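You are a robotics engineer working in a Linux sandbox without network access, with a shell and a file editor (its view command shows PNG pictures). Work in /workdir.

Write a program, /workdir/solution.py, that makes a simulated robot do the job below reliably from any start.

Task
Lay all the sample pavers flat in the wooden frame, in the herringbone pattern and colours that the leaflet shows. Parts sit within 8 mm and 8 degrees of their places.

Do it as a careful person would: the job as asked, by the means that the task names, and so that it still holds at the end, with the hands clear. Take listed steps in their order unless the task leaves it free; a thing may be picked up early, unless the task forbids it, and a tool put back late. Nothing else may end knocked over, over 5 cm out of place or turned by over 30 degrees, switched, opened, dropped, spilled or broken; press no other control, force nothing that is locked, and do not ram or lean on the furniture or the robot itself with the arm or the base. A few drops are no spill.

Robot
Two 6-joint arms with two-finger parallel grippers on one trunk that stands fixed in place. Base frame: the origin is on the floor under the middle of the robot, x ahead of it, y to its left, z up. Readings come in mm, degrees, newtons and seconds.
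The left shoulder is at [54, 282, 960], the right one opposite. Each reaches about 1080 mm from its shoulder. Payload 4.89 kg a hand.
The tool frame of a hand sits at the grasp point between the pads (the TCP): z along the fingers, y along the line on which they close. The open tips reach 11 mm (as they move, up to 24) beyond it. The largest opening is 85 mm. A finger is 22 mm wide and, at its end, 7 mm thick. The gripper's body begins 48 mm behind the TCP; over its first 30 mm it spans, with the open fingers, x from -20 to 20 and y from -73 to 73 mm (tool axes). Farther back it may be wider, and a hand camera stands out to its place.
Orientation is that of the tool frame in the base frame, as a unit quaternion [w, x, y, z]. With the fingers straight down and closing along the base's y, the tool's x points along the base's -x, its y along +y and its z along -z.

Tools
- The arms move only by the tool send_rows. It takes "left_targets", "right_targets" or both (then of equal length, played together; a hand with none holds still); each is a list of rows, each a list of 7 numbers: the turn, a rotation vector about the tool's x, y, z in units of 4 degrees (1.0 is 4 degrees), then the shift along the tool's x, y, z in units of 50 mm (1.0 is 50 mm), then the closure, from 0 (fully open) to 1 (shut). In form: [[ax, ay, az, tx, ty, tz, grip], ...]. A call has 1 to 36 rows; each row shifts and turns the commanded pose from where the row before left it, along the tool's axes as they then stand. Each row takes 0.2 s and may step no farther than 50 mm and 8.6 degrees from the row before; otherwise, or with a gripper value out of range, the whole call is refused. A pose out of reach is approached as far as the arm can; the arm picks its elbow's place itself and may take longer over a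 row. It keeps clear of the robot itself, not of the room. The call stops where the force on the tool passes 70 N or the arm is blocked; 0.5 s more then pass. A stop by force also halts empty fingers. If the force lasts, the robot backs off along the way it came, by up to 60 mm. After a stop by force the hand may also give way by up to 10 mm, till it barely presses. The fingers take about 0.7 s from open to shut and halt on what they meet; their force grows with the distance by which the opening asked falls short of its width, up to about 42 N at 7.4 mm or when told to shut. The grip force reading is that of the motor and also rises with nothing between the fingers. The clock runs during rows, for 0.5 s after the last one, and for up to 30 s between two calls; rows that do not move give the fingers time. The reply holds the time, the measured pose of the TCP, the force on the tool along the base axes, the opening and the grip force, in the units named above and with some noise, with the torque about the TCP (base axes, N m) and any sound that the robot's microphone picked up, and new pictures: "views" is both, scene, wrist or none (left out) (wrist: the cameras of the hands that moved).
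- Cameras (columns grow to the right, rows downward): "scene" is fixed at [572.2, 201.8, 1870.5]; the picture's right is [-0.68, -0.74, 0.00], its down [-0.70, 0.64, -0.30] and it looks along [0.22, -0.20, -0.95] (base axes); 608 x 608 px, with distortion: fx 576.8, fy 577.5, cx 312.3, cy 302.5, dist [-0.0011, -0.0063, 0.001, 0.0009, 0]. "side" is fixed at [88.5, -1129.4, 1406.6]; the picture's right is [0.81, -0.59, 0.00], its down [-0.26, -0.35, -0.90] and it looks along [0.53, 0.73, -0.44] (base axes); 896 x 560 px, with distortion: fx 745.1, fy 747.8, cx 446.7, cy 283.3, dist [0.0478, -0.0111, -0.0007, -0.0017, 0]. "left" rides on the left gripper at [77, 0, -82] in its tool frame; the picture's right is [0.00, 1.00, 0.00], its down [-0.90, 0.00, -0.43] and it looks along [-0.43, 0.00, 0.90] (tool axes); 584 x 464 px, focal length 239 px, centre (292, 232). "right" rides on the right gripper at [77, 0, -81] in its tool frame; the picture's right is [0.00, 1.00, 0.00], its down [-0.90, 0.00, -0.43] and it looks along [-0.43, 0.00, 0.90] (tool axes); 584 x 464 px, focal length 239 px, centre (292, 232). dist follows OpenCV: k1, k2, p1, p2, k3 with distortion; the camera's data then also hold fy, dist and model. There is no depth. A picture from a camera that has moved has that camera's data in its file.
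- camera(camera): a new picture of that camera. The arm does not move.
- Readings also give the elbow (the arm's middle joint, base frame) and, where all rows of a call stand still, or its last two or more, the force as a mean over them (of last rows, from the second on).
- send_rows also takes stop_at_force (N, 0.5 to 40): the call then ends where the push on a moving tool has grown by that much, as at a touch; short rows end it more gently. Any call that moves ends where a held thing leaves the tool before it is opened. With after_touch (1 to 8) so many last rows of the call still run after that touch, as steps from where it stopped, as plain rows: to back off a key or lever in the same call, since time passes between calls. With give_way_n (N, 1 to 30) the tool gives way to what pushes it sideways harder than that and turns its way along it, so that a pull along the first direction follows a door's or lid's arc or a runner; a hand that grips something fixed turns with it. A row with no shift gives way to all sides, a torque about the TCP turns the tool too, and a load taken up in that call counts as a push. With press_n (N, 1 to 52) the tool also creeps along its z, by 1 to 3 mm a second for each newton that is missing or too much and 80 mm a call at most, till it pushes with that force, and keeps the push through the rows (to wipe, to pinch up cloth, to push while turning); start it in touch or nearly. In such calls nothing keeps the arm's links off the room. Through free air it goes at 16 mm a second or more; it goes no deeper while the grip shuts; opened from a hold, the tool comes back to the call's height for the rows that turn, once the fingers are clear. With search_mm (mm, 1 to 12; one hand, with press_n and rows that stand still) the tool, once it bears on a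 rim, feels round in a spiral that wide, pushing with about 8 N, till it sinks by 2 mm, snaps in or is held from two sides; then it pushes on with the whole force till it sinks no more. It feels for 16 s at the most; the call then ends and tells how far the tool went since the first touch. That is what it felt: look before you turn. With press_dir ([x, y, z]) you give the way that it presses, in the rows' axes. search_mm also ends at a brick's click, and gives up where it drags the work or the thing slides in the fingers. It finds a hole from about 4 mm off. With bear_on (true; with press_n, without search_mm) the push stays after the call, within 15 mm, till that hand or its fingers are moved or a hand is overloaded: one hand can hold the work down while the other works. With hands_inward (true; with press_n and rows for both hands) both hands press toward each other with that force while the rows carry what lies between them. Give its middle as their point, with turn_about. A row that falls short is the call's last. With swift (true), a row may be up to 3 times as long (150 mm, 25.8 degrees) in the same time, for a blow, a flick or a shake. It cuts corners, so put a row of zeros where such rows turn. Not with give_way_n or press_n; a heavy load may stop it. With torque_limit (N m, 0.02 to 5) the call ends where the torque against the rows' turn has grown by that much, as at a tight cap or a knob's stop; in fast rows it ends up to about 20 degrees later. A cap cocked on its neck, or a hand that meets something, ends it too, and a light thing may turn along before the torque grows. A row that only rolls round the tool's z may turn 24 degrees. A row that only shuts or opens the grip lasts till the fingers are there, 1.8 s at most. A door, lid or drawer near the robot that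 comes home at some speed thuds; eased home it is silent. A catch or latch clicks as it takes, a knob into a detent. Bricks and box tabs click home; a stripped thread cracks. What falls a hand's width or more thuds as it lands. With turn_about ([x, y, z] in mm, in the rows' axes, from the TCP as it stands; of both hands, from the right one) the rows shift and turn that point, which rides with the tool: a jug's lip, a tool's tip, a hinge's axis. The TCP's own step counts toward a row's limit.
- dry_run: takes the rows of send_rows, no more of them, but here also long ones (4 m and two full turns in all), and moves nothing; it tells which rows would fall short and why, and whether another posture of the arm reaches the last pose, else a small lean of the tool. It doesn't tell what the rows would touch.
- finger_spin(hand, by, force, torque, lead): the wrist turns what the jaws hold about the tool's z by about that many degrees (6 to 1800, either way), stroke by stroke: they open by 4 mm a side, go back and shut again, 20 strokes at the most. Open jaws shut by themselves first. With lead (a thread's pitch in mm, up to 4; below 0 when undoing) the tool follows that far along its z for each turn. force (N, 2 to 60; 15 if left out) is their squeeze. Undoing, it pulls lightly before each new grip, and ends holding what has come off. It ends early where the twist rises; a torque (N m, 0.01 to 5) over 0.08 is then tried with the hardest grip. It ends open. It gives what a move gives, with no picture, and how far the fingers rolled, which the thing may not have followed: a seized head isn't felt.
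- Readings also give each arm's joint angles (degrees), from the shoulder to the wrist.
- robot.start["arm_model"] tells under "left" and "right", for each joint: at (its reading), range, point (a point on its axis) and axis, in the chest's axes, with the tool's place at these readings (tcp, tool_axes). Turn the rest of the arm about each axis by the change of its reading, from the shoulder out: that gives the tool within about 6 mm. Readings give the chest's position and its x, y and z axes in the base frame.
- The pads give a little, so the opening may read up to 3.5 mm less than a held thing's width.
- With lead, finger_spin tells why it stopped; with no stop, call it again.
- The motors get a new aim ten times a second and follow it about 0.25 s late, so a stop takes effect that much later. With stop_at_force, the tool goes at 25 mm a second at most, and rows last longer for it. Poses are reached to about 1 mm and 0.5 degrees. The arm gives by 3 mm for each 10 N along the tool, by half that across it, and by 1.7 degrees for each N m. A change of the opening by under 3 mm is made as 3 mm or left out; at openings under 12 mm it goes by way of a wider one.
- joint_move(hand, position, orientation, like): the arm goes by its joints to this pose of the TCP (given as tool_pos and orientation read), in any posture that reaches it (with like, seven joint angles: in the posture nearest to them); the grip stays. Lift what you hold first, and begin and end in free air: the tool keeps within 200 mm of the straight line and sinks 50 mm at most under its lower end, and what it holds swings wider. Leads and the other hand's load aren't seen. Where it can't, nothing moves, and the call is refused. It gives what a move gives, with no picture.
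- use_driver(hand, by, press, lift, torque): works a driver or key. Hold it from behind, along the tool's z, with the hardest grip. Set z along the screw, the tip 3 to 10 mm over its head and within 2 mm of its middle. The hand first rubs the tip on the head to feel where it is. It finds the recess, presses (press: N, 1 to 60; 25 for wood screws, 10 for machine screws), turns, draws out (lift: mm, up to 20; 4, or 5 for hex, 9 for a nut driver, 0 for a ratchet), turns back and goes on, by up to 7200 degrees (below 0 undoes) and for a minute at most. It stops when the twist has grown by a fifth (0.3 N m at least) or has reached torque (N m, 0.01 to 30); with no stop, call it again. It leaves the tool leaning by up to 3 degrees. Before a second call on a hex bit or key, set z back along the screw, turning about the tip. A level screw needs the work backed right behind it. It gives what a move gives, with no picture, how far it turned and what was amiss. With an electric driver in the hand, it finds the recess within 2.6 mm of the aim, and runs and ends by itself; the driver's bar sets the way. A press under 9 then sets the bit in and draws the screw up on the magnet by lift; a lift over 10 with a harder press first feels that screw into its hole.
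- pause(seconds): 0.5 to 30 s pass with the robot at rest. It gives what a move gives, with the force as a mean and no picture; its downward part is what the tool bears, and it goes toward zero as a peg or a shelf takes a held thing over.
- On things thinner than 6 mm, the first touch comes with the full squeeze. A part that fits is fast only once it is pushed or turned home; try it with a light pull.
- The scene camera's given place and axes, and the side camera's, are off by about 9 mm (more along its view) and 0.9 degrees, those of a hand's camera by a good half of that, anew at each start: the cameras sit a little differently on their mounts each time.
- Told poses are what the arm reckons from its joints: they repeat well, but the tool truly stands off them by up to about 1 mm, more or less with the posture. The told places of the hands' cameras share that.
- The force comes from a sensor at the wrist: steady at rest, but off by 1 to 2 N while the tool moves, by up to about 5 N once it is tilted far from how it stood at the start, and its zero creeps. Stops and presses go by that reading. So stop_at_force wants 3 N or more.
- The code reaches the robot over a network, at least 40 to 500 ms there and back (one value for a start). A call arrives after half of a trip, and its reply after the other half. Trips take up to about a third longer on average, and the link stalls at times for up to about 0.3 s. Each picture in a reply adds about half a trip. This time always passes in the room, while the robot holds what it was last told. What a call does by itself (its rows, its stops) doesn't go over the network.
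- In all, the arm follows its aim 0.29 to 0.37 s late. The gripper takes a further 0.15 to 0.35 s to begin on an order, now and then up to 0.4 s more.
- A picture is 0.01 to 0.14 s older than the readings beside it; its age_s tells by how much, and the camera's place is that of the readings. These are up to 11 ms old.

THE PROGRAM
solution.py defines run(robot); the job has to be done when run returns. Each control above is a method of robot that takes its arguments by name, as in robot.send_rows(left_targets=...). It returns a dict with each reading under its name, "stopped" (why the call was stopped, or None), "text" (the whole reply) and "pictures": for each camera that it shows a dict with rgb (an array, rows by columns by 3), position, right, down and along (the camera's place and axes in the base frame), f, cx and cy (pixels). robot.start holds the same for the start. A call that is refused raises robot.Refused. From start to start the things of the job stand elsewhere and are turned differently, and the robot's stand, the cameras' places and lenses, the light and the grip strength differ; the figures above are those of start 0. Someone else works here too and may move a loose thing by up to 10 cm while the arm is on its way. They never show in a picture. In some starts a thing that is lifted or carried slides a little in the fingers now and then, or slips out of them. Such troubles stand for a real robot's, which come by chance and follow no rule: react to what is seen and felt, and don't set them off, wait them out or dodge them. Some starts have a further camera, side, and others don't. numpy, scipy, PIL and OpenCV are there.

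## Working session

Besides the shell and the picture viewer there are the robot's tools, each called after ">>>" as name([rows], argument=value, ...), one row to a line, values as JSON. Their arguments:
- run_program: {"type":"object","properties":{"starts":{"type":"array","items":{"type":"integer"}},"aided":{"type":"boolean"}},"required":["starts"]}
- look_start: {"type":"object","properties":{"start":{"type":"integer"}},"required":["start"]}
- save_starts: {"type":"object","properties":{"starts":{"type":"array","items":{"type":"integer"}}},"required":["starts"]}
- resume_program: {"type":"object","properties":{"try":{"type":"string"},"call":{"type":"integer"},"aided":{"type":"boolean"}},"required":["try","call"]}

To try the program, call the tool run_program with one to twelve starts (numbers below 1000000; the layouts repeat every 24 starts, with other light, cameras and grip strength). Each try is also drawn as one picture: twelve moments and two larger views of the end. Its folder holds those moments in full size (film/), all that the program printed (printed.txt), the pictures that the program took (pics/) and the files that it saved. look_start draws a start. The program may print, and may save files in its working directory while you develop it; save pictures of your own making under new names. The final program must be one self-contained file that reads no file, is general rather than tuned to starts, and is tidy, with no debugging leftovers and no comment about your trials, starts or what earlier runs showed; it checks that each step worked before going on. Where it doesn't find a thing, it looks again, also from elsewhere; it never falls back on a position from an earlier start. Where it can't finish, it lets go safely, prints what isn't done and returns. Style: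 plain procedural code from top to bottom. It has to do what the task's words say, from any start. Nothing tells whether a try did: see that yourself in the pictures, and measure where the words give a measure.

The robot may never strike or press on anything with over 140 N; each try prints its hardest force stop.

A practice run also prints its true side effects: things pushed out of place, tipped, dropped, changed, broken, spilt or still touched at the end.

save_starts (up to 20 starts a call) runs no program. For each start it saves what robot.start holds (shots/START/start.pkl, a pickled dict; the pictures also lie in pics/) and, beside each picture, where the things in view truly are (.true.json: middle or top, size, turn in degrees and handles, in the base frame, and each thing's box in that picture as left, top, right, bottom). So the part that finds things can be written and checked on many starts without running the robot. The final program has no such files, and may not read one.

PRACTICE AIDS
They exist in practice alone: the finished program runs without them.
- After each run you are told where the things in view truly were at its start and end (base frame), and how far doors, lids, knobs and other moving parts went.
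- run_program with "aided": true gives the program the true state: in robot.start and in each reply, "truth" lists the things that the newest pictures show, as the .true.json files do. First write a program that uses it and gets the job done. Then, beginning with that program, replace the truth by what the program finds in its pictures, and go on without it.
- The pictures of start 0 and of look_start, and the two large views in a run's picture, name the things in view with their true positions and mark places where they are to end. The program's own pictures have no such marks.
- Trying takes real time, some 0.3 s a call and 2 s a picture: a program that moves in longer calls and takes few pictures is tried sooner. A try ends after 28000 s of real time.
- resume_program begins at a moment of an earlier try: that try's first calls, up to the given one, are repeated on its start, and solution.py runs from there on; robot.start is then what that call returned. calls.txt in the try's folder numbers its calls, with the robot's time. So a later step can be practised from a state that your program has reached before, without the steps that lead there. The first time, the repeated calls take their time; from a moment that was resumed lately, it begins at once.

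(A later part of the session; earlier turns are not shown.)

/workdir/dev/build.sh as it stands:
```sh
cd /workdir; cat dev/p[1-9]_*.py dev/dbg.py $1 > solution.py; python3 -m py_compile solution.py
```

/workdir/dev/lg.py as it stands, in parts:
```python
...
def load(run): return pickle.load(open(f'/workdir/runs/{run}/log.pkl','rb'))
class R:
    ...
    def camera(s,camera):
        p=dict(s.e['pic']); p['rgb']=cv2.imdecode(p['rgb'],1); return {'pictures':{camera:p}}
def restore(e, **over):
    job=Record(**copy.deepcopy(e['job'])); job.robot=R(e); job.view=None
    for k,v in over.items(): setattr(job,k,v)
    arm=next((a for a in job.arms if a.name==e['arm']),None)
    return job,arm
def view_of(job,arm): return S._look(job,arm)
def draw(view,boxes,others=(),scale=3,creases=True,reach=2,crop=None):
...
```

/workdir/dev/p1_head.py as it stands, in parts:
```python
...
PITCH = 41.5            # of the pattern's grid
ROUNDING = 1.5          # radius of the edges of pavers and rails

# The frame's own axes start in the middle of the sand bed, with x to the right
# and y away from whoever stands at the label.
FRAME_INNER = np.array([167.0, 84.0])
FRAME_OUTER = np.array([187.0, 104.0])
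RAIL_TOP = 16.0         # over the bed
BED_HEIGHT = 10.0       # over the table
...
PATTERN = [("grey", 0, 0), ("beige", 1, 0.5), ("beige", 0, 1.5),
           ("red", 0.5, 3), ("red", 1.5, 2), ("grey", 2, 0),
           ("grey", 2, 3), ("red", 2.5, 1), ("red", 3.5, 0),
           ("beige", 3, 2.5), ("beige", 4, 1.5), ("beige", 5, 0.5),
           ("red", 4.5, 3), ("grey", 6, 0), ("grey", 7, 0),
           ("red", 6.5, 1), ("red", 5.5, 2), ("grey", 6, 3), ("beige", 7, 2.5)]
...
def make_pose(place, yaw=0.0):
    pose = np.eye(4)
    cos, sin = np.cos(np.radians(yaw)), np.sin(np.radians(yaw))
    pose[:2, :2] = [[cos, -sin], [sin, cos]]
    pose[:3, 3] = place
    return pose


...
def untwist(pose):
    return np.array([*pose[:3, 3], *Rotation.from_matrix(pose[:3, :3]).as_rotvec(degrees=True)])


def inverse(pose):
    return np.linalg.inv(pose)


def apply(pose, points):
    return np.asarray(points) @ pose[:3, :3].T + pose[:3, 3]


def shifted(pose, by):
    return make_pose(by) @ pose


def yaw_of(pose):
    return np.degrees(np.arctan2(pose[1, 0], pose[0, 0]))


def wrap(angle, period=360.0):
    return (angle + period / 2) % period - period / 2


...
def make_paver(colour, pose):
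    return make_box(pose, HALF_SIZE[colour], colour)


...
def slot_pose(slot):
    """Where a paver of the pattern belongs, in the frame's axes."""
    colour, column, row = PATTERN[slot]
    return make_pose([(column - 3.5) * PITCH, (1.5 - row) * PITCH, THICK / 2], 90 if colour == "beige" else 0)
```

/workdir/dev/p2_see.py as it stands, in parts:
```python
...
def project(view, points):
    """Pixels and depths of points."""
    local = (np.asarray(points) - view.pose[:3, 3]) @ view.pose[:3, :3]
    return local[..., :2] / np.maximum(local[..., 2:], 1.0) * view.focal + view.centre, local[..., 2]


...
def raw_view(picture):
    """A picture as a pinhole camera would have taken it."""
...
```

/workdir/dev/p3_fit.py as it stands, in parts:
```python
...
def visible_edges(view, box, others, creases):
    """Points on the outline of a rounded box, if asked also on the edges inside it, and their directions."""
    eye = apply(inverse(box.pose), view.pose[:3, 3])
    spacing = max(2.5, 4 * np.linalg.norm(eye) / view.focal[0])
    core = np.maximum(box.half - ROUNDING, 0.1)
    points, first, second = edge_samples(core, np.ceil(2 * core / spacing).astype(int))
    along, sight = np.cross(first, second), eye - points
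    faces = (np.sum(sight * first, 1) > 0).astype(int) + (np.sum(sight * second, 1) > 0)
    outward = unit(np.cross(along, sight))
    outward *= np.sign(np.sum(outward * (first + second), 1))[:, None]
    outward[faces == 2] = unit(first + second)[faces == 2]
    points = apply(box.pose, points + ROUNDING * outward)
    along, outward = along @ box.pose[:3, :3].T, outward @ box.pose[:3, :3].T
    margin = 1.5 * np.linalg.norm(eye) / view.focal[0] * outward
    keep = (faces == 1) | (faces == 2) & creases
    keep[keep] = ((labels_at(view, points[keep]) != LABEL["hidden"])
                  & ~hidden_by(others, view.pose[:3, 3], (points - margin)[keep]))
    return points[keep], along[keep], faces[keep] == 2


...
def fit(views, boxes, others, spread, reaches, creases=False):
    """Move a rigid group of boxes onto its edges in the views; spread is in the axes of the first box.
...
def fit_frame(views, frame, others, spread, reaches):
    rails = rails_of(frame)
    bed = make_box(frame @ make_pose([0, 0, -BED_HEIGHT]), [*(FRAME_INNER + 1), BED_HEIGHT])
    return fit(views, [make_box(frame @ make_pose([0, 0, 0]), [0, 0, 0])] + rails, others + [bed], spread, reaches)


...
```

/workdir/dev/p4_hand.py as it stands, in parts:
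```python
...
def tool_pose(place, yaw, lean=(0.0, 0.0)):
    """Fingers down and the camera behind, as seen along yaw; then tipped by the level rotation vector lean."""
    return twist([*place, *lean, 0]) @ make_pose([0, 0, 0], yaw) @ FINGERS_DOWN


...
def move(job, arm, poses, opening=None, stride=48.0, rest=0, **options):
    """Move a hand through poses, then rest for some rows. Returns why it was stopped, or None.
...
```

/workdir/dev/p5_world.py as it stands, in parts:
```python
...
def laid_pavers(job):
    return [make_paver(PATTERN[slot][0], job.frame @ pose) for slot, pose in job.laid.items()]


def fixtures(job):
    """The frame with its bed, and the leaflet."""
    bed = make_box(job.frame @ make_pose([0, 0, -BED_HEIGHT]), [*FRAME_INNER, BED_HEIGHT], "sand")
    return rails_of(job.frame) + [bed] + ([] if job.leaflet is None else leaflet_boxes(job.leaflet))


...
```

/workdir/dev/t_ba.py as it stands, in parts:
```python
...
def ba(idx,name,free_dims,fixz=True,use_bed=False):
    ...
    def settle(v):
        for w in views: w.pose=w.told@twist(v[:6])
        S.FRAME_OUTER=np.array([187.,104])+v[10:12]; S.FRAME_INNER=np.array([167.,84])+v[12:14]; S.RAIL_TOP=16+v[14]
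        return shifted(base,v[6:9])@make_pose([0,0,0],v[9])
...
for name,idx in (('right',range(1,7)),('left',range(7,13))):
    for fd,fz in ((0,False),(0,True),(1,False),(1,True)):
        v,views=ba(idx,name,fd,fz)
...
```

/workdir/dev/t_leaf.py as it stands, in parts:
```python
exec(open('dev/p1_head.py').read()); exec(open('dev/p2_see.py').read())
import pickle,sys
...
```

```bash
cd /workdir; python3 - <<'E'
import re
s=open('dev/p1_head.py').read()
s=s.replace("ROUNDING = 1.5 ","ROUNDING = 2.7 ").replace("[167.0, 84.0]","[166.75, 83.75]").replace("[187.0, 104.0]","[186.75, 103.75]").replace("RAIL_TOP = 16.0","RAIL_TOP = 16.5")
s=s.replace("# The frame's own axes","EDGE_SHADE = 0.25       # pixels by which such an edge's shading makes a thing look smaller\n\n# The frame's own axes").replace("pavers and rails\n\nEDGE_SHADE","pavers and rails\nEDGE_SHADE")
open('dev/p1_head.py','w').write(s)
s=open('dev/p3_fit.py').read()
s=s.replace("""    points = apply(box.pose, points + ROUNDING * outward)
    along, outward = along @ box.pose[:3, :3].T, outward @ box.pose[:3, :3].T
    margin = 1.5 * np.linalg.norm(eye) / view.focal[0] * outward
""","""    grain = np.abs(project(view, apply(box.pose, points))[1])[:, None] / view.focal[0]
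    points = apply(box.pose, points + (ROUNDING - EDGE_SHADE * grain) * outward)
    along, outward = along @ box.pose[:3, :3].T, outward @ box.pose[:3, :3].T
    margin = 1.5 * grain * outward
""")
open('dev/p3_fit.py','w').write(s)
E
sh dev/build.sh
cat > dev/t_laid.py <<'E'
import sys; sys.path.insert(0,'dev')
from lg import *
L=load('006_start0')
cam={'right':np.array([-0.3,2.94,5.04,0.25,0.16,0.27]),'left':np.array([0.82,-5.18,5.87,-0.03,-0.43,0.23])}
F=make_pose([795.54,-50.09,750],-89.98)
def get(i):
    job,arm=restore(L[i],camera_error=cam,frame=F)
    new=np.array([.98,-.45,.14]) if arm.name=='left' else np.zeros(3)
    arm.pose=shifted(arm.pose,new-arm.offset); arm.offset=new
    return job,arm,view_of(job,arm)
if __name__=='__main__':
  res={s:[] for s in range(19)}; state={}
  for i,e in enumerate(L):
    if e['who']!='lay': continue
    job,arm,v=get(i)
    held=[make_paver(arm.held.colour,v.tool@arm.held.pose)] if arm.held else []
    if held and i+1<len(L) and L[i+1]['who']=='lay' and any(a.held for a in L[i+1]['job']['arms']): continue
    for s in job.laid: job.laid[s]=state.get(s,job.laid[s])
    fr,share,count=fit_frame([v],job.frame,laid_pavers(job)+held,[.3,.3,.2,0,0,.05],(3,1.5))
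    d=untwist(inverse(F)@fr); job.frame=fr
    for s in job.laid:
        p=make_paver(PATTERN[s][0],job.frame@job.laid[s])
        if np.linalg.norm(p.pose[:3,3]-v.pose[:3,3])>220: continue
        others=fixtures(job)+held+[o for n,o in zip(job.laid,laid_pavers(job)) if n!=s]
        pose,share,count=fit([v],[p],others,[1.5,1.5,0,0,0,2],(4,2,1.5),creases=int(sys.argv[1]))
        if count>25:
            rel=inverse(job.frame)@pose
            res[s].append((i,bool(held),share,count,*(rel[:2,3]-slot_pose(s)[:2,3]),wrap(yaw_of(rel),90)))
            if s not in state: state[s]=rel
  for s,r in res.items():
    t=[t for t in L[-1]['truth'] if np.linalg.norm(np.array(t['centre'])-(F@slot_pose(s))[:3,3])<10]
    tt=(apply(inverse(F),np.array(t[0]['centre'])+[.7,0,0])[:2]-slot_pose(s)[:2,3],wrap(t[0]['yaw'],90)) if t else None
    print(s,PATTERN[s][0],'truth',tt)
    print('    '+' | '.join('%d%s %.1f/%d %.1f %.1f %.1f'%(a[0],'h'*a[1],*a[2:]) for a in r[:9]))
E
python3 dev/t_laid.py 0
```

```text
0 grey truth (array([-0.82, -0.04]), -1.0)
    16 1.0/132 0.3 -0.7 -1.1 | 19h 1.0/132 0.3 -0.1 -0.5 | 20 1.0/112 0.2 -1.4 -4.1 | 23h 0.0/112 0.3 -0.7 -1.1 | 24 0.0/104 0.3 -0.7 -1.1 | 29h 0.0/112 0.3 -0.7 -1.1 | 30 0.0/104 0.3 -0.7 -1.1 | 35h 0.0/144 0.3 -0.7 -1.1 | 40h 0.0/144 0.3 -0.7 -1.1
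1 beige truth (array([ 0.67, -0.3 ]), -2.0)
    20 1.0/184 1.0 -0.6 -0.9 | 23h 0.5/176 2.2 -0.6 0.5 | 24 0.5/160 2.6 -0.6 0.9 | 29h 1.0/184 -0.9 -0.6 0.8 | 30 0.5/164 0.3 -0.6 -1.6 | 35h 0.0/208 1.0 -0.6 -0.9 | 40h 0.0/208 1.0 -0.6 -0.9 | 45h 0.0/208 1.0 -0.6 -0.9 | 50h 0.0/208 1.0 -0.6 -0.9
2 beige truth (array([0.16, 0.21]), -1.0)
    24 1.0/184 7.8 0.1 -10.9 | 29h 0.0/192 7.8 0.1 -10.9 | 30 0.5/164 7.3 0.2 -11.4 | 35h 0.0/212 7.8 0.1 -10.9 | 40h 0.0/212 7.8 0.1 -10.9 | 45h 0.0/212 7.8 0.1 -10.9 | 50h 0.0/212 7.8 0.1 -10.9 | 55h 0.0/212 7.8 0.1 -10.9 | 60h 0.0/212 7.8 0.1 -10.9
3 red truth (array([-0.61,  0.45]), 0.0)
    30 1.0/184 -0.0 -0.9 1.4 | 35h 0.5/212 -0.0 -1.5 2.0 | 40h 0.5/212 -0.0 -1.6 2.1 | 45h 0.5/212 -0.0 -1.6 2.1 | 50h 0.5/212 -0.0 -1.6 2.1 | 55h 0.5/212 -0.0 -1.5 2.0 | 60h 0.5/212 -0.0 -1.5 2.0 | 65h 0.5/212 -0.0 -1.4 1.9 | 66 0.5/192 -0.1 -0.4 0.8
4 red truth (array([-2.1 , -0.06]), -1.0)
    66 1.0/184 -0.6 -3.1 -2.5 | 69h 1.0/212 -0.6 -2.1 -0.0 | 70 1.0/204 -0.7 -5.0 -3.8 | 73h 0.0/180 -0.6 -3.1 -2.5 | 74 0.0/164 -0.6 -3.1 -2.5 | 77h 0.0/212 -0.6 -3.1 -2.5 | 78 0.0/192 -0.6 -3.1 -2.5 | 85h 0.0/184 -0.6 -3.1 -2.5 | 86 0.0/164 -0.6 -3.1 -2.5
5 grey truth (array([1.18, 0.93]), -1.0)
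    70 1.0/124 -0.3 -2.4 -15.0 | 77h 0.0/144 -0.3 -2.4 -15.0 | 78 0.0/132 -0.3 -2.4 -15.0 | 81h 0.0/112 -0.3 -2.4 -15.0 | 82 0.0/104 -0.3 -2.4 -15.0 | 89h 0.0/112 -0.3 -2.4 -15.0 | 93h 0.0/112 -0.3 -2.4 -15.0 | 97h 0.0/124 -0.3 -2.4 -15.0 | 98 0.0/112 -0.3 -2.4 -15.0
6 grey truth (array([-0.86, -0.57]), 1.0)
    74 1.0/124 0.4 2.2 -2.2 | 77h 0.5/132 0.4 2.8 -2.5 | 78 0.5/124 0.5 4.1 -3.1 | 85h 1.0/144 0.4 2.1 1.6 | 86 1.0/132 0.4 0.9 -0.6 | 89h 0.0/144 0.4 2.2 -2.2 | 90 0.0/124 0.4 2.2 -2.2 | 93h 0.0/124 0.4 2.2 -2.2 | 94 0.0/112 0.4 2.2 -2.2
7 red truth (array([0.42, 1.42]), -2.0)
    78 0.5/184 0.4 0.5 -0.8 | 81h 0.0/180 0.4 0.5 -0.8 | 82 0.0/160 0.4 0.5 -0.8 | 85h 0.5/164 0.4 1.0 -1.4 | 86 0.0/152 0.4 0.5 -0.8 | 89h 0.0/184 0.4 0.5 -0.8 | 90 0.0/164 0.4 0.5 -0.8 | 93h 1.0/180 0.3 2.5 1.7 | 94 1.0/164 0.3 -1.2 -3.3
8 red truth (array([-0.07, -0.09]), -1.0)
    82 1.0/184 -0.1 -2.4 -0.8 | 89h 1.0/172 -0.2 -7.1 -10.3 | 90 0.0/160 -0.1 -2.4 -0.8 | 93h 0.0/188 -0.1 -2.4 -0.8 | 94 0.0/164 -0.1 -2.4 -0.8 | 97h 0.0/176 -0.1 -2.4 -0.8 | 98 0.0/160 -0.1 -2.4 -0.8 | 102h 0.0/176 -0.1 -2.4 -0.8 | 103 0.0/160 -0.1 -2.4 -0.8
9 beige truth (array([ 0.65, -0.33]), -1.0)
    86 0.0/184 -0.3 0.6 -0.1 | 89h 0.5/212 0.5 0.6 0.9 | 90 1.0/192 -2.6 0.6 -0.1 | 93h 1.0/208 1.7 0.6 -1.1 | 94 1.0/180 0.3 0.6 0.9 | 97h 0.0/212 -0.3 0.6 -0.1 | 98 0.0/204 -0.3 0.6 -0.1 | 102h 0.0/172 -0.3 0.6 -0.1 | 103 0.0/160 -0.3 0.6 -0.1
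10 beige truth None
    90 0.5/184 0.3 -0.0 -0.2 | 93h 1.0/212 1.4 -0.1 -1.6 | 94 1.0/192 0.2 -0.0 -0.5 | 97h 0.0/208 0.3 -0.0 -0.2 | 98 0.0/180 0.3 -0.0 -0.2 | 102h 1.0/200 0.0 -0.0 -0.0 | 103 1.0/180 0.9 -0.1 -1.1 | 106h 0.5/180 -0.0 -0.0 -0.6 | 107 1.0/160 3.7 -0.3 -6.0
11 beige truth (array([ 0.67, -0.36]), 0.0)
    94 1.0/184 8.8 -0.4 -9.5 | 97h 0.5/160 9.5 -0.5 -8.7 | 98 0.5/148 10.9 -0.9 -7.5 | 102h 1.0/212 14.7 -2.1 -22.4 | 103 0.5/188 7.8 -0.1 -10.5 | 106h 1.0/196 16.0 -2.5 -24.7 | 107 1.0/176 7.8 -0.2 -11.1 | 112h 0.0/176 8.8 -0.4 -9.5 | 117h 0.0/176 8.8 -0.4 -9.5
12 red truth None
    98 0.5/184 0.0 4.1 10.0 | 102h 0.0/204 0.0 4.1 10.0 | 103 0.0/180 0.0 4.1 10.0 | 106h 0.0/180 0.0 4.1 10.0 | 107 0.0/164 0.0 4.1 10.0 | 112h 0.0/148 0.0 4.1 10.0 | 117h 0.0/148 0.0 4.1 10.0 | 122h 0.0/148 0.0 4.1 10.0 | 127h 0.0/148 0.0 4.1 10.0
13 grey truth (array([ 0.18, -1.13]), 0.0)
    103 1.0/124 -0.2 0.8 1.2 | 106h 1.0/132 -0.2 3.5 1.1 | 107 1.0/124 -0.3 2.3 2.6 | 112h 0.0/132 -0.2 0.8 1.2 | 117h 0.0/132 -0.2 0.8 1.2 | 122h 0.0/132 -0.2 0.8 1.2 | 127h 0.0/132 -0.2 0.8 1.2 | 132h 0.0/132 -0.2 0.8 1.2 | 137h 0.0/132 -0.2 0.8 1.2
14 grey truth None
    107 1.0/124 0.1 -1.3 -0.1 | 112h 0.0/144 0.1 -1.3 -0.1 | 117h 0.0/144 0.1 -1.3 -0.1 | 122h 0.0/144 0.1 -1.3 -0.1 | 127h 0.0/144 0.1 -1.3 -0.1 | 132h 0.0/144 0.1 -1.3 -0.1 | 137h 0.0/144 0.1 -1.3 -0.1 | 142h 0.0/144 0.1 -1.3 -0.1 | 147h 0.0/144 0.1 -1.3 -0.1
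15 red truth (array([0.42, 0.37]), 0.0)
    157 1.0/184 0.3 -2.9 -1.6 | 161h 0.0/180 0.3 -2.9 -1.6 | 162 1.0/160 0.3 1.0 1.3 | 166h 0.0/160 0.3 -2.9 -1.6 | 170h 0.0/164 0.3 -2.9 -1.6 | 171 0.0/160 0.3 -2.9 -1.6
16 red truth (array([-0.1 , -0.12]), 0.0)
    162 1.0/188 -0.7 -10.7 -14.0 | 166h 0.0/188 -0.7 -10.7 -14.0 | 167 0.0/164 -0.7 -10.7 -14.0 | 170h 0.0/192 -0.7 -10.7 -14.0 | 171 0.0/168 -0.7 -10.7 -14.0
17 grey truth (array([0.14, 0.37]), 0.0)
    167 1.0/124 0.6 2.8 -0.5 | 170h 0.0/144 0.6 2.8 -0.5 | 171 1.0/124 0.6 4.4 -0.4
18 beige truth (array([-1.35,  0.61]), 1.0)
    171 1.0/184 6.5 0.3 -7.7
```

```bash
cd /workdir; sed -i 's/creases=int(sys.argv\[1\])/creases=bool(int(sys.argv[1]))/' dev/t_laid.py; python3 dev/t_laid.py 0
```

```text
0 grey truth (array([-0.82, -0.04]), -1.0)
    16 0.9/66 0.7 -0.4 -0.4 | 19h 1.0/28 0.5 -0.1 -0.2 | 20 0.8/56 -1.2 -0.6 -1.1 | 24 1.0/31 -1.2 -0.6 -1.1 | 35h 0.6/45 2.0 -0.5 -1.3 | 40h 0.9/51 -1.2 -0.4 -1.4 | 45h 0.9/51 -1.2 -0.5 -1.5 | 50h 0.9/51 -1.3 -0.5 -1.4 | 55h 0.9/52 -1.2 -0.4 -1.1
1 beige truth (array([ 0.67, -0.3 ]), -2.0)
    20 1.0/92 0.4 -2.4 -2.4 | 23h 0.9/29 0.9 -2.1 -3.6 | 24 0.9/74 0.8 -2.3 -2.5 | 29h 0.8/92 0.8 -2.2 -2.4 | 30 0.8/82 0.7 -2.3 -2.3 | 35h 0.9/48 0.6 -2.2 -1.7 | 40h 0.9/48 0.4 -1.9 -2.4 | 45h 0.9/48 0.3 -1.8 -2.2 | 50h 0.9/48 0.4 -1.7 -2.1
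2 beige truth (array([0.16, 0.21]), -1.0)
    24 0.9/92 -0.1 -0.1 -1.5 | 29h 0.7/33 -0.2 0.1 -1.7 | 30 0.7/52 -0.2 0.1 -1.4 | 35h 1.0/90 -0.3 0.1 -1.3 | 40h 1.0/90 -0.4 0.0 -1.4 | 45h 0.9/90 -0.3 0.0 -1.4 | 50h 1.0/90 -0.4 0.1 -1.3 | 55h 1.0/90 -0.3 0.1 -1.4 | 60h 0.9/90 -0.3 0.1 -1.3
3 red truth (array([-0.61,  0.45]), 0.0)
    30 1.0/92 -0.4 0.7 0.6 | 35h 1.0/68 -0.4 1.0 0.7 | 40h 1.0/67 -0.4 1.0 0.6 | 45h 1.0/67 -0.4 1.0 0.6 | 50h 1.0/68 -0.4 1.0 0.6 | 55h 1.0/68 -0.4 1.0 0.7 | 60h 1.0/67 -0.4 0.9 0.5 | 65h 1.0/68 -0.4 0.9 0.5 | 66 1.0/64 -0.3 0.8 0.4
4 red truth (array([-2.1 , -0.06]), -1.0)
    66 0.7/67 -2.1 -0.2 -0.7 | 69h 0.8/75 -1.9 0.4 -1.0 | 70 0.8/77 -1.7 0.1 -0.6 | 74 1.0/47 -1.5 -0.1 -0.9 | 77h 0.6/48 -1.4 -0.1 -1.0 | 78 0.7/65 -2.6 0.0 -0.8 | 86 0.8/42 -1.7 0.2 -0.6 | 89h 0.8/39 -1.9 0.1 -0.7 | 90 0.9/41 -1.7 -0.2 -0.6
5 grey truth (array([1.18, 0.93]), -1.0)
    70 1.0/62 1.6 1.0 -0.8 | 77h 1.0/32 1.8 1.1 -1.0 | 78 0.6/47 2.2 1.3 -1.1 | 82 0.6/31 0.9 1.0 -0.8
6 grey truth (array([-0.86, -0.57]), 1.0)
    74 0.6/53 -0.8 2.8 1.0 | 77h 0.5/28 -0.9 1.6 0.6 | 78 0.5/27 -0.5 1.4 0.8 | 85h 0.5/49 -1.6 1.9 1.0 | 86 0.3/50 1.0 1.1 0.4 | 89h 0.4/32 -1.6 2.8 0.6 | 90 0.3/29 -1.8 2.8 1.1 | 97h 0.2/41 -0.8 6.9 -0.2 | 98 0.4/49 -1.4 4.9 0.4
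7 red truth (array([0.42, 1.42]), -2.0)
    78 0.9/77 0.3 1.7 -1.0 | 81h 1.0/28 -0.6 1.4 -1.4 | 82 0.9/56 -0.3 1.1 -1.2 | 86 1.0/44 0.1 1.4 -1.9 | 90 0.9/42 0.0 1.5 -2.3 | 93h 0.8/55 -0.0 1.3 -1.7 | 94 0.7/60 -0.3 1.2 -1.9 | 97h 1.0/49 0.0 1.6 -1.6 | 98 0.9/59 0.1 1.6 -1.7
8 red truth (array([-0.07, -0.09]), -1.0)
    82 1.0/92 -0.2 -0.4 -0.9 | 90 1.0/42 -0.1 -0.4 -1.1 | 94 0.8/34 -0.3 -0.3 -1.4 | 97h 1.0/36 0.5 -0.1 -1.1 | 98 1.0/45 0.6 -0.3 -1.3 | 102h 1.0/38 0.0 -0.4 -1.3 | 103 0.9/36 0.3 -0.4 -1.2 | 161h 1.0/44 0.1 -0.2 -1.2 | 162 0.9/54 0.5 -0.2 -1.2
9 beige truth (array([ 0.65, -0.33]), -1.0)
    86 0.9/79 1.2 -0.4 -0.7 | 89h 0.8/84 1.0 -0.8 -0.5 | 90 0.9/81 1.0 -0.7 -0.5 | 93h 1.0/55 1.2 -1.1 -0.4 | 94 0.9/59 0.7 -1.2 -0.4 | 97h 0.9/90 1.2 -0.7 -0.6 | 98 1.0/86 0.5 -0.7 -0.3 | 103 1.0/27 0.7 -1.1 -0.4 | 161h 0.7/57 1.8 -1.3 0.1
10 beige truth None
    90 0.9/92 0.9 0.7 -0.8 | 93h 1.0/84 0.7 0.7 -0.7 | 94 0.9/84 -0.2 0.6 -0.1 | 97h 0.9/47 0.2 0.7 -0.5 | 98 0.7/59 0.3 0.7 -0.5 | 102h 0.8/78 0.0 0.9 -0.2 | 103 0.9/72 0.1 0.7 -0.2 | 106h 0.9/47 -0.2 0.3 -0.3 | 107 1.0/63 0.1 0.8 -0.2
11 beige truth (array([ 0.67, -0.36]), 0.0)
    94 1.0/92 0.5 -0.5 0.0 | 97h 1.0/47 0.6 -0.3 0.0 | 98 1.0/41 0.7 -0.5 0.0 | 102h 0.9/76 0.6 -0.3 0.4 | 103 0.7/81 0.8 -0.4 0.3 | 106h 0.9/77 0.5 -0.5 0.3 | 107 0.8/70 0.7 -0.6 0.4 | 157 1.0/43 0.5 -0.6 0.6 | 161h 0.9/48 0.9 -0.5 0.4
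12 red truth None
    98 1.0/71 -0.0 0.8 0.1 | 102h 0.9/27 0.0 1.3 0.1 | 103 1.0/31 0.0 1.5 -0.3 | 161h 1.0/67 0.5 1.1 -0.0 | 162 0.9/64 0.6 1.2 0.1 | 166h 1.0/40 -0.3 0.9 -0.0 | 167 0.9/62 -0.5 0.9 -0.1 | 170h 1.0/73 -0.9 0.6 -0.0 | 171 0.6/67 -0.7 0.5 -0.2
13 grey truth (array([ 0.18, -1.13]), 0.0)
    103 0.5/62 0.0 1.6 4.1 | 106h 0.6/37 -0.4 4.2 4.1 | 107 0.5/59 -0.4 2.5 3.2 | 157 0.9/31 -0.4 -0.5 0.1
14 grey truth None
    107 0.8/62 -0.2 -1.1 0.1 | 112h 0.9/36 -0.2 -0.9 0.0 | 117h 0.8/38 -0.7 -0.9 0.3 | 122h 0.8/50 -0.7 -0.9 0.0 | 127h 0.9/34 -0.3 -0.9 0.0 | 132h 0.8/36 -0.2 -0.9 0.1 | 137h 0.9/50 -0.6 -0.9 -0.0 | 142h 0.8/37 -0.6 -0.9 0.1 | 147h 0.9/46 -0.6 -0.8 -0.7
15 red truth (array([0.42, 0.37]), 0.0)
    157 1.0/80 0.6 0.3 0.2 | 162 0.9/63 0.5 0.3 0.1 | 171 1.0/44 0.4 0.6 0.0
16 red truth (array([-0.1 , -0.12]), 0.0)
    162 0.8/73 -0.4 0.0 -0.1 | 167 1.0/47 -0.6 -0.0 0.2 | 171 0.6/42 -1.0 -0.1 0.0
17 grey truth (array([0.14, 0.37]), 0.0)
    167 0.7/49 0.4 1.1 -0.3 | 170h 0.9/51 -0.3 0.5 -0.1 | 171 0.5/66 -0.3 -0.2 -0.4
18 beige truth (array([-1.35,  0.61]), 1.0)
    171 0.8/92 -1.2 0.7 1.2
```

```bash
cd /workdir; cat > dev/t_laid2.py <<'E'
import sys; sys.path.insert(0,'dev')
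from t_laid import *
ims=[]
for i,s in ((74,6),(85,6),(103,13),(107,13),(171,17),(66,4)):
    job,arm,v=get(i)
    held=[make_paver(arm.held.colour,v.tool@arm.held.pose)] if arm.held else []
    p=make_paver(PATTERN[s][0],job.frame@job.laid[s])
    others=fixtures(job)+held+[o for n,o in zip(job.laid,laid_pavers(job)) if n!=s]
    p.pose,share,count=fit([v],[p],others,[1.5,1.5,0,0,0,2],(4,2,1.5))
    im=draw(v,[p],others,scale=4,creases=False,crop=90)
    c=np.zeros((520,560,3),np.uint8); im=im[:520,:560]; c[:im.shape[0],:im.shape[1]]=im; ims.append(c)
cv2.imwrite('v/a.png',np.vstack([np.hstack(ims[:3]),np.hstack(ims[3:])]))
E
python3 dev/t_laid2.py
```

```text
(no output)
```

View /workdir/v/a.png

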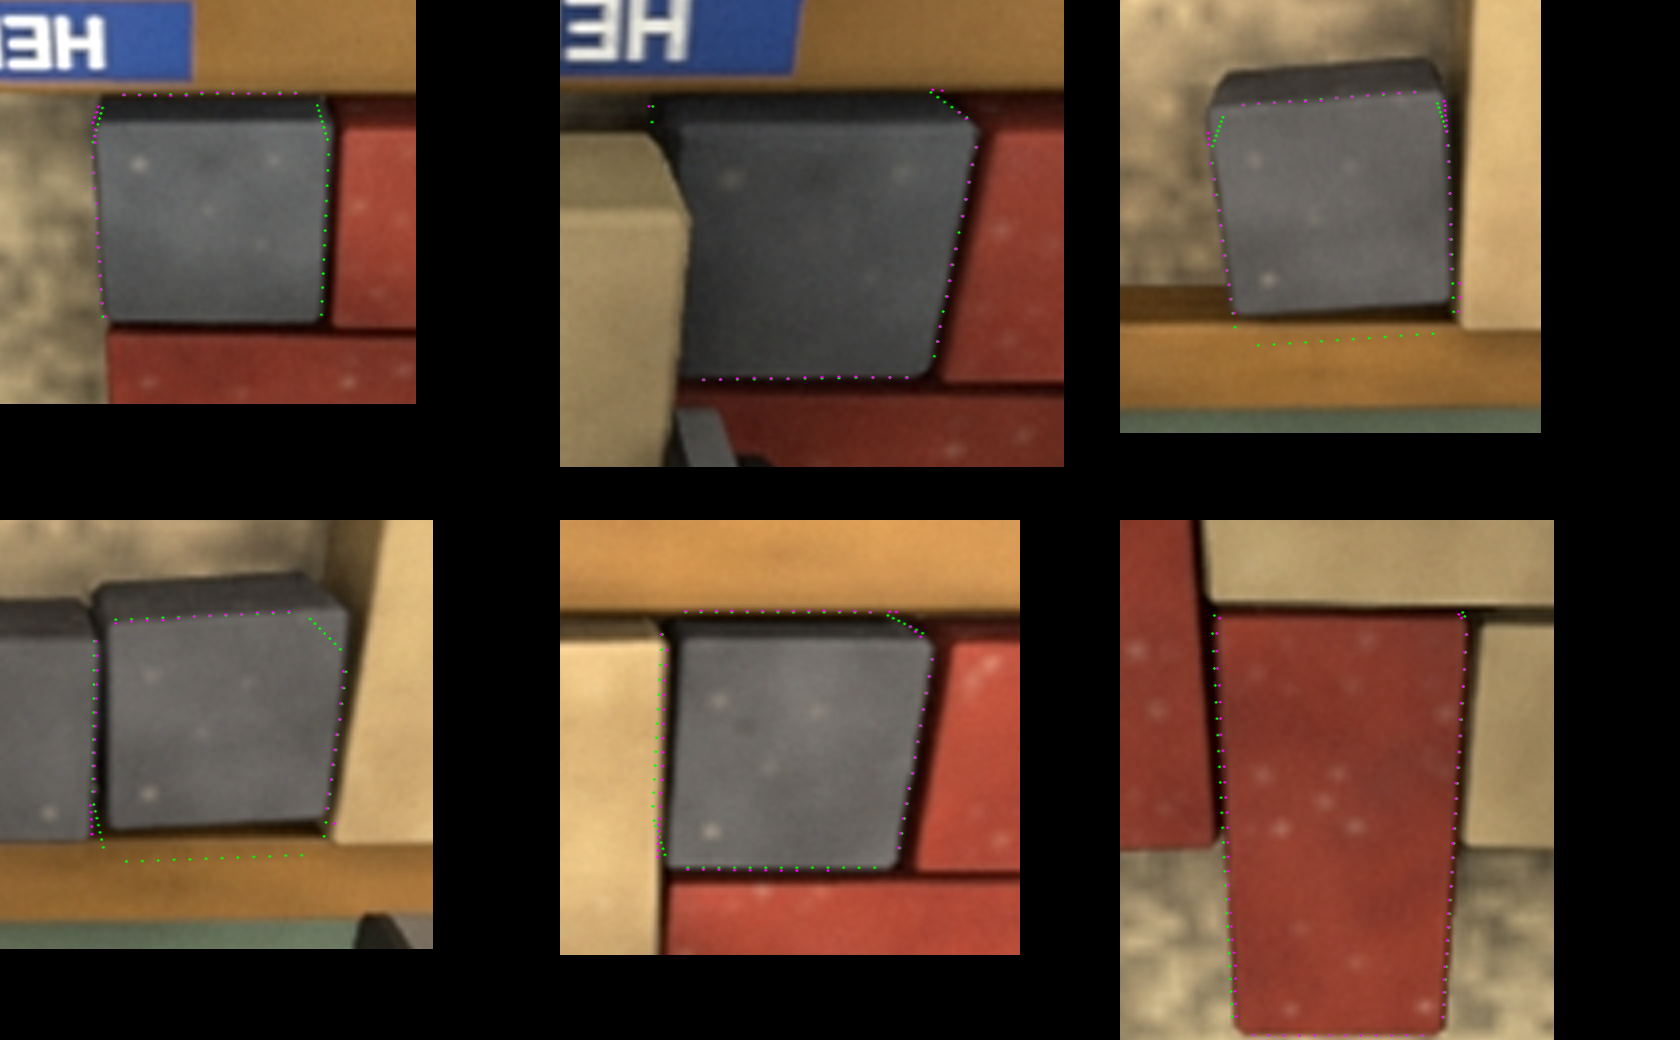

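```bash
cd /workdir; sed -i 's/np.array(\[187.,104\])/np.array([186.75,103.75])/g; s/np.array(\[167.,84\])/np.array([166.75,83.75])/g; s/RAIL_TOP=16/RAIL_TOP=16.5/g; s/((0,False),(0,True),(1,False),(1,True))/((0,False),(0,True))/' dev/t_ba.py; python3 dev/t_ba.py; cat > dev/t_held.py <<'E'
import sys; sys.path.insert(0,'dev')
from t_laid import *
out={}
for i,e in enumerate(L):
    if e['who'] not in('pick','lay'): continue
    job,arm,v=get(i)
    if not arm.held: continue
    if e['who']=='pick': m=arm.held.pose@make_pose([0,0,1.43-.26*(arm.name=='left')])
    for cr in (False,True):
        p=make_paver(arm.held.colour,v.tool@m)
        pose,share,count=fit([v],[p],[],[3,.5,2,.3,2,.5],(6,3,1.5),creases=cr)
        out.setdefault((arm.held.colour,e['who'],cr),[]).append([share,count,*untwist(inverse(p.pose)@pose)])
for k in sorted(out): a=np.array(out[k]); print(k,len(a),'mean',a.mean(0),'sd',a.std(0)[2:],'minshare',a[:,0].min().round(2))
E
python3 dev/t_held.py
```

```text
right fixz False cam [-0.12  2.1   5.71  0.15  0.11  0.2 ] frame [795.54 -50.05 749.17] 0.08 dims [0. 0. 0. 0. 0.] med 0.144 share 0.92
right fixz True cam [-0.15  2.49  4.95  0.16  0.13  0.15] frame [795.46 -50.05 750.  ] 0.13 dims [0. 0. 0. 0. 0.] med 0.173 share 0.91
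left fixz False cam [ 0.99 -5.69  6.51 -0.06 -0.49  0.24] frame [794.34 -49.77 749.07] -0.02 dims [0. 0. 0. 0. 0.] med 0.181 share 0.89
left fixz True cam [ 1.   -5.26  5.67 -0.05 -0.52  0.32] frame [794.22 -49.75 750.  ] -0.11 dims [0. 0. 0. 0. 0.] med 0.18 share 0.88
('beige', 'lay', False) 6 mean [ 0.87 76.83 -0.36  0.13 -0.09 -0.04 -1.52  0.08] sd [0.32 0.15 0.71 0.14 1.04 0.12] minshare 0.83
('beige', 'lay', True) 6 mean [ 0.85 90.83 -0.3   0.1   0.01 -0.01 -1.17  0.06] sd [0.19 0.16 0.72 0.15 0.63 0.16] minshare 0.73
('beige', 'pick', False) 6 mean [ 0.97 76.5  -0.28 -0.06  0.08  0.03 -0.02  0.04] sd [0.2  0.25 0.33 0.16 0.23 0.07] minshare 0.9
('beige', 'pick', True) 6 mean [ 0.97 90.83 -0.27 -0.06 -0.14  0.01 -0.48  0.03] sd [0.22 0.25 0.34 0.13 0.15 0.07] minshare 0.91
('grey', 'lay', False) 6 mean [ 0.94 43.83 -0.69  0.05  0.34  0.14  1.38  0.05] sd [0.56 0.28 0.29 0.09 0.71 0.19] minshare 0.82
('grey', 'lay', True) 6 mean [ 0.84 58.5  -0.51  0.01 -0.16  0.07 -0.91 -0.04] sd [0.5  0.29 0.35 0.09 0.47 0.19] minshare 0.66
('grey', 'pick', False) 6 mean [ 1.   43.67 -0.46 -0.04  0.01  0.04  1.16 -0.19] sd [0.37 0.21 0.43 0.06 0.41 0.2 ] minshare 0.98
('grey', 'pick', True) 6 mean [ 0.82 57.83 -0.41 -0.03 -0.14  0.04  0.37 -0.15] sd [0.36 0.21 0.52 0.06 1.09 0.15] minshare 0.74
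('red', 'lay', False) 57 mean [ 0.93 76.77 -0.74 -0.56 -0.15 -0.03 -0.21  0.06] sd [0.45 0.28 0.45 0.15 0.71 0.16] minshare 0.82
('red', 'lay', True) 57 mean [ 0.91 91.07 -0.7  -0.55 -0.4  -0.05 -0.74  0.05] sd [0.48 0.28 0.55 0.12 0.58 0.17] minshare 0.75
('red', 'pick', False) 22 mean [ 1.   76.59 -0.15 -0.19 -0.29 -0.07  0.1   0.03] sd [0.29 0.21 0.21 0.13 0.24 0.13] minshare 0.99
('red', 'pick', True) 22 mean [ 1.   90.86 -0.13 -0.2  -0.52 -0.09 -0.38  0.03] sd [0.29 0.21 0.23 0.12 0.25 0.13] minshare 0.98
```

```bash
cd /workdir; cat > dev/t_held2.py <<'E'
import sys; sys.path.insert(0,'dev')
from t_laid import *
ims=[]
for i,e in enumerate(L):
    if e['who'] not in('pick','lay') or 40<i<66 or 112<i<158: continue
    job,arm,v=get(i)
    if not arm.held: continue
    if e['who']=='pick': m=arm.held.pose@make_pose([0,0,1.43-.26*(arm.name=='left')]); print()
    p=make_paver(arm.held.colour,v.tool@m)
    pose,share,count=fit([v],[p],[],[3,.5,2,.3,2,.5],(6,3,1.5),creases=False)
    print(i,arm.name[0],arm.held.colour[0],'w%.1f'%arm.width,'%.2f'%share,untwist(inverse(p.pose)@pose),end=' | ')
    if i in (18,19,84,85,32,33):
        p.pose=pose; im=draw(v,[p],[],scale=4,creases=False,crop=40)
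        c=np.zeros((720,460,3),np.uint8); im=im[:720,:460]; c[:im.shape[0],:im.shape[1]]=im; ims.append(c)
cv2.imwrite('v/a.png',np.hstack(ims[:4]))
E
python3 dev/t_held2.py
```

```text
14 l g w40.0 0.98 [-0.84 -0.19  0.37 -0.01  0.67  0.04] | 15 l g w40.0 0.86 [-1.27  0.25  0.82 -0.01  1.29  0.35] | 
18 l b w40.0 0.99 [-0.32 -0.07  0.34 -0.32 -0.05  0.05] | 19 l b w40.0 0.95 [-0.37  0.13 -0.65 -0.26 -0.96  0.03] | 
22 l b w40.0 1.00 [ 0.09 -0.2  -0.32  0.03 -0.49  0.06] | 23 l b w40.0 0.88 [-0.16 -0.07  0.8  -0.05 -2.05  0.01] | 
26 r r w40.0 1.00 [ 0.08  0.06 -0.03  0.03  0.37 -0.01] | 27 r r w40.0 0.96 [-0.78 -0.63 -0.27  0.22  0.08 -0.12] | 28 r r w40.0 0.97 [-0.66 -0.64 -0.35  0.08 -0.1   0.03] | 29 r r w40.0 0.99 [-0.81 -0.55 -0.23  0.09 -0.14 -0.  ] | 
32 l r w40.0 1.00 [-0.26 -0.49 -0.2  -0.3  -0.45 -0.07] | 33 l r w40.0 0.86 [-0.49 -0.22 -0.31 -0.09 -0.07  0.07] | 34 l r w40.0 0.84 [-0.62 -0.53  0.03 -0.04 -0.46  0.06] | 35 l r w40.0 0.88 [-0.42 -0.35 -0.2  -0.13 -0.67  0.  ] | 
37 l r w40.0 1.00 [-0.02 -0.07 -0.21 -0.09  0.04 -0.04] | 38 l r w40.0 0.85 [-0.23 -0.36 -0.69 -0.2  -0.55  0.02] | 39 l r w40.0 0.86 [-0.04 -0.24 -0.65 -0.09 -0.59 -0.05] | 40 l r w40.0 0.86 [-0.18 -0.3  -0.43  0.09 -0.57 -0.04] | 
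68 l g w40.0 1.00 [-0.32 -0.34  0.37  0.05  1.42 -0.08] | 69 l g w40.0 1.00 [-0.47  0.21  0.06  0.12  1.31  0.04] | 
72 l g w40.0 1.00 [-0.73 -0.14  0.38  0.13  0.86 -0.57] | 73 l g w40.0 0.98 [-0.84  0.31  0.38  0.29  1.09 -0.24] | 
76 l r w40.0 0.99 [-0.45 -0.65 -0.58 -0.27 -0.44  0.01] | 77 l r w40.0 0.87 [-0.17 -0.44 -0.17 -0.42 -0.12 -0.05] | 
80 r r w40.0 1.00 [ 0.31 -0.48 -0.52 -0.24 -0.06  0.29] | 81 r r w40.0 0.97 [-0.37 -0.52 -0.28 -0.01 -0.45  0.69] | 
84 l b w40.0 0.90 [-0.17  0.21 -0.26  0.14  0.03  0.09] | 85 l b w40.0 0.88 [-0.41  0.36 -0.04  0.02  0.07 -0.05] | 
88 r b w40.0 0.99 [-0.53  0.32  0.53  0.04  0.19  0.02] | 89 r b w40.0 0.83 [ 0.02  0.08 -0.63  0.1  -1.34  0.29] | 
92 r b w40.0 0.99 [-0.31 -0.32  0.35  0.1   0.21  0.12] | 93 r b w40.0 0.86 [-0.26  0.01 -0.88  0.14 -1.47  0.22] | 
96 l r w40.0 1.00 [-0.47 -0.17 -0.38  0.06 -0.29 -0.17] | 97 l r w40.0 1.00 [-0.48 -0.23 -0.6  -0.2  -0.04  0.07] | 
101 r g w40.0 1.00 [-0.28  0.06 -0.61  0.01  1.67 -0.3 ] | 102 r g w40.0 1.00 [-0.53  0.01  0.17  0.17  2.13 -0.08] | 
105 r g w40.0 1.00 [ 0.2   0.29 -0.57 -0.03  0.74 -0.07] | 106 r g w40.0 0.82 [ 0.3  -0.54 -0.    0.1   0.15  0.06] | 
109 r r w40.0 1.00 [ 0.17 -0.36 -0.66  0.1   0.1   0.02] | 110 r r w40.0 1.00 [-0.91 -0.51  0.37  0.14  0.27  0.02] | 111 r r w40.0 1.00 [-0.76 -0.87 -0.08  0.03  0.3  -0.02] | 112 r r w40.0 1.00 [-0.94 -0.51 -0.12  0.07  0.32  0.04] | 
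160 l r w40.0 1.00 [-0.27  0.11  0.17 -0.07  0.1  -0.18] | 161 l r w40.0 0.88 [-0.2  -0.4  -0.69 -0.05 -0.56  0.15] | 
165 l g w40.0 1.00 [-0.82  0.08  0.14  0.09  1.57 -0.15] | 166 l g w40.0 1.00 [-1.36  0.07  0.59  0.18  2.3   0.18] | 
169 r b w40.0 0.99 [-0.46 -0.3  -0.16  0.16 -0.01 -0.1 ] | 170 r b w40.0 0.83 [-1.01  0.26  0.9  -0.17 -3.34  0.01] | 
```

View /workdir/v/a.png

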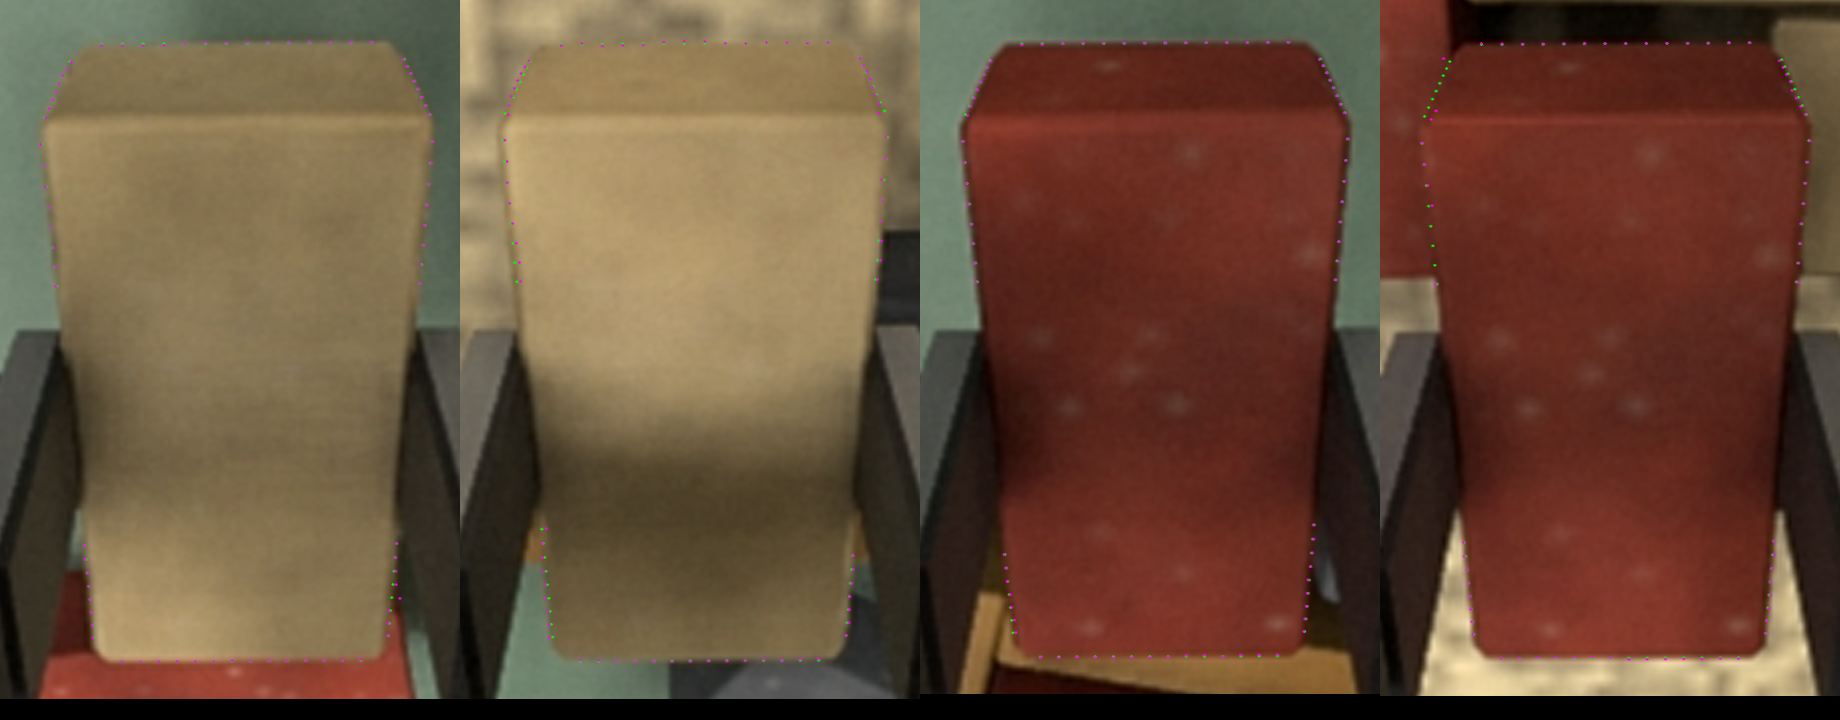

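```bash
cd /workdir; python3 - <<'E'
import sys; sys.path.insert(0,'dev')
from t_laid import *
for name in ('left','right'):
    M=[]
    for i,e in enumerate(L):
        if e['arm']!=name: continue
        a=next(a for a in e['job']['arms'] if a.name==name)
        p=dict(e['pic']); p['rgb']=np.zeros((4,4,3)); M.append(inverse(shifted(a.pose,-a.offset))@raw_view(p).told)
    D=np.array([untwist(inverse(M[0])@m) for m in M]); print(name,M[0][:3,3],D.std(0),np.abs(D-np.median(D,0)).max(0))
print({k:v for k,v in L[20]['pic'].items() if k!='rgb'})
E
head -40 runs/006_start0/calls.txt | cut -c1-200; grep -n "camera" dev/base0.py | head; cat runs/005_start0/printed.txt | head -30 | cut -c1-300
```

```text
left [ 77.56  -0.06 -81.25] [0.19 0.24 0.19 0.05 0.04 0.04] [0.71 0.66 0.46 0.12 0.1  0.13]
right [ 76.22   0.04 -80.8 ] [0.42 0.41 0.26 0.05 0.04 0.04] [1.19 1.31 0.6  0.12 0.19 0.13]
{'position': array([760.4,  52.6, 925.2]), 'right': array([0.  , 1.  , 0.01]), 'down': array([ 0.91, -0.01,  0.41]), 'along': array([ 0.41,  0.01, -0.91]), 'f': 239.4, 'cx': 292.0, 'cy': 232.0, 'age_s': 0.049}
1 2.8 s send_rows
2 5.5 s send_rows
3 5.7 s camera
4 10.5 s send_rows
5 10.6 s camera
6 14.5 s send_rows
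7 14.6 s camera
8 22.7 s send_rows
9 22.8 s camera
10 26.3 s send_rows
11 26.4 s camera
12 30.9 s send_rows
13 31.1 s camera
14 33.5 s send_rows
15 33.7 s camera
16 37.7 s send_rows
17 42.3 s send_rows
18 42.4 s camera
19 46.3 s send_rows
20 46.4 s camera
21 54.6 s send_rows
22 54.7 s camera
23 58.4 s send_rows
24 58.5 s camera
25 63.0 s send_rows
26 63.1 s camera
27 65.4 s send_rows
28 65.6 s camera
29 70.0 s send_rows
30 70.1 s camera
31 71.5 s send_rows
32 73.5 s send_rows
33 75.7 s send_rows
34 77.1 s send_rows
35 77.2 s camera
36 80.4 s send_rows
37 80.5 s camera
38 81.9 s send_rows
39 83.9 s send_rows
40 85.9 s send_rows
[15] calibrated right [-0.22  2.39  4.76  0.13  0.08  0.26  3.98  0.96 -3.57 -0.17] 0.87 0.23
Not done: the frame is out of reach
real 37 cpu 2 robot 50
```

```bash
cd /workdir; cat > dev/x_probe.py <<'E'
def work(job):
    arm=job.arms[0]; r=job.robot
    for goal in (tool_pose([780,-150,840],90),tool_pose([650,-350,840],0),tool_pose([780,-120,840],90),tool_pose([780,-120,815],90),tool_pose([782,-120,815],90)):
        move(job,arm,[goal],rest=2)
        out=[arm.pose[:3,3]-goal[:3,3]]
        rep=r.camera(camera='right')
        if 'right_tool_pos' in rep: out.append(np.array(rep['right_tool_pos'])-goal[:3,3])
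        for _ in range(7):
            rep=r.pause(seconds=0.5); out.append(np.array(rep['right_tool_pos'])-goal[:3,3])
        print(*[np.round(o,1) for o in out])
    rep=r.camera(camera='right'); print(list(rep), rep['pictures']['right']['right'].tolist())
    for a in job.arms: a.parked=True
E
sh dev/build.sh dev/x_probe.py
```

```text
(no output)
```

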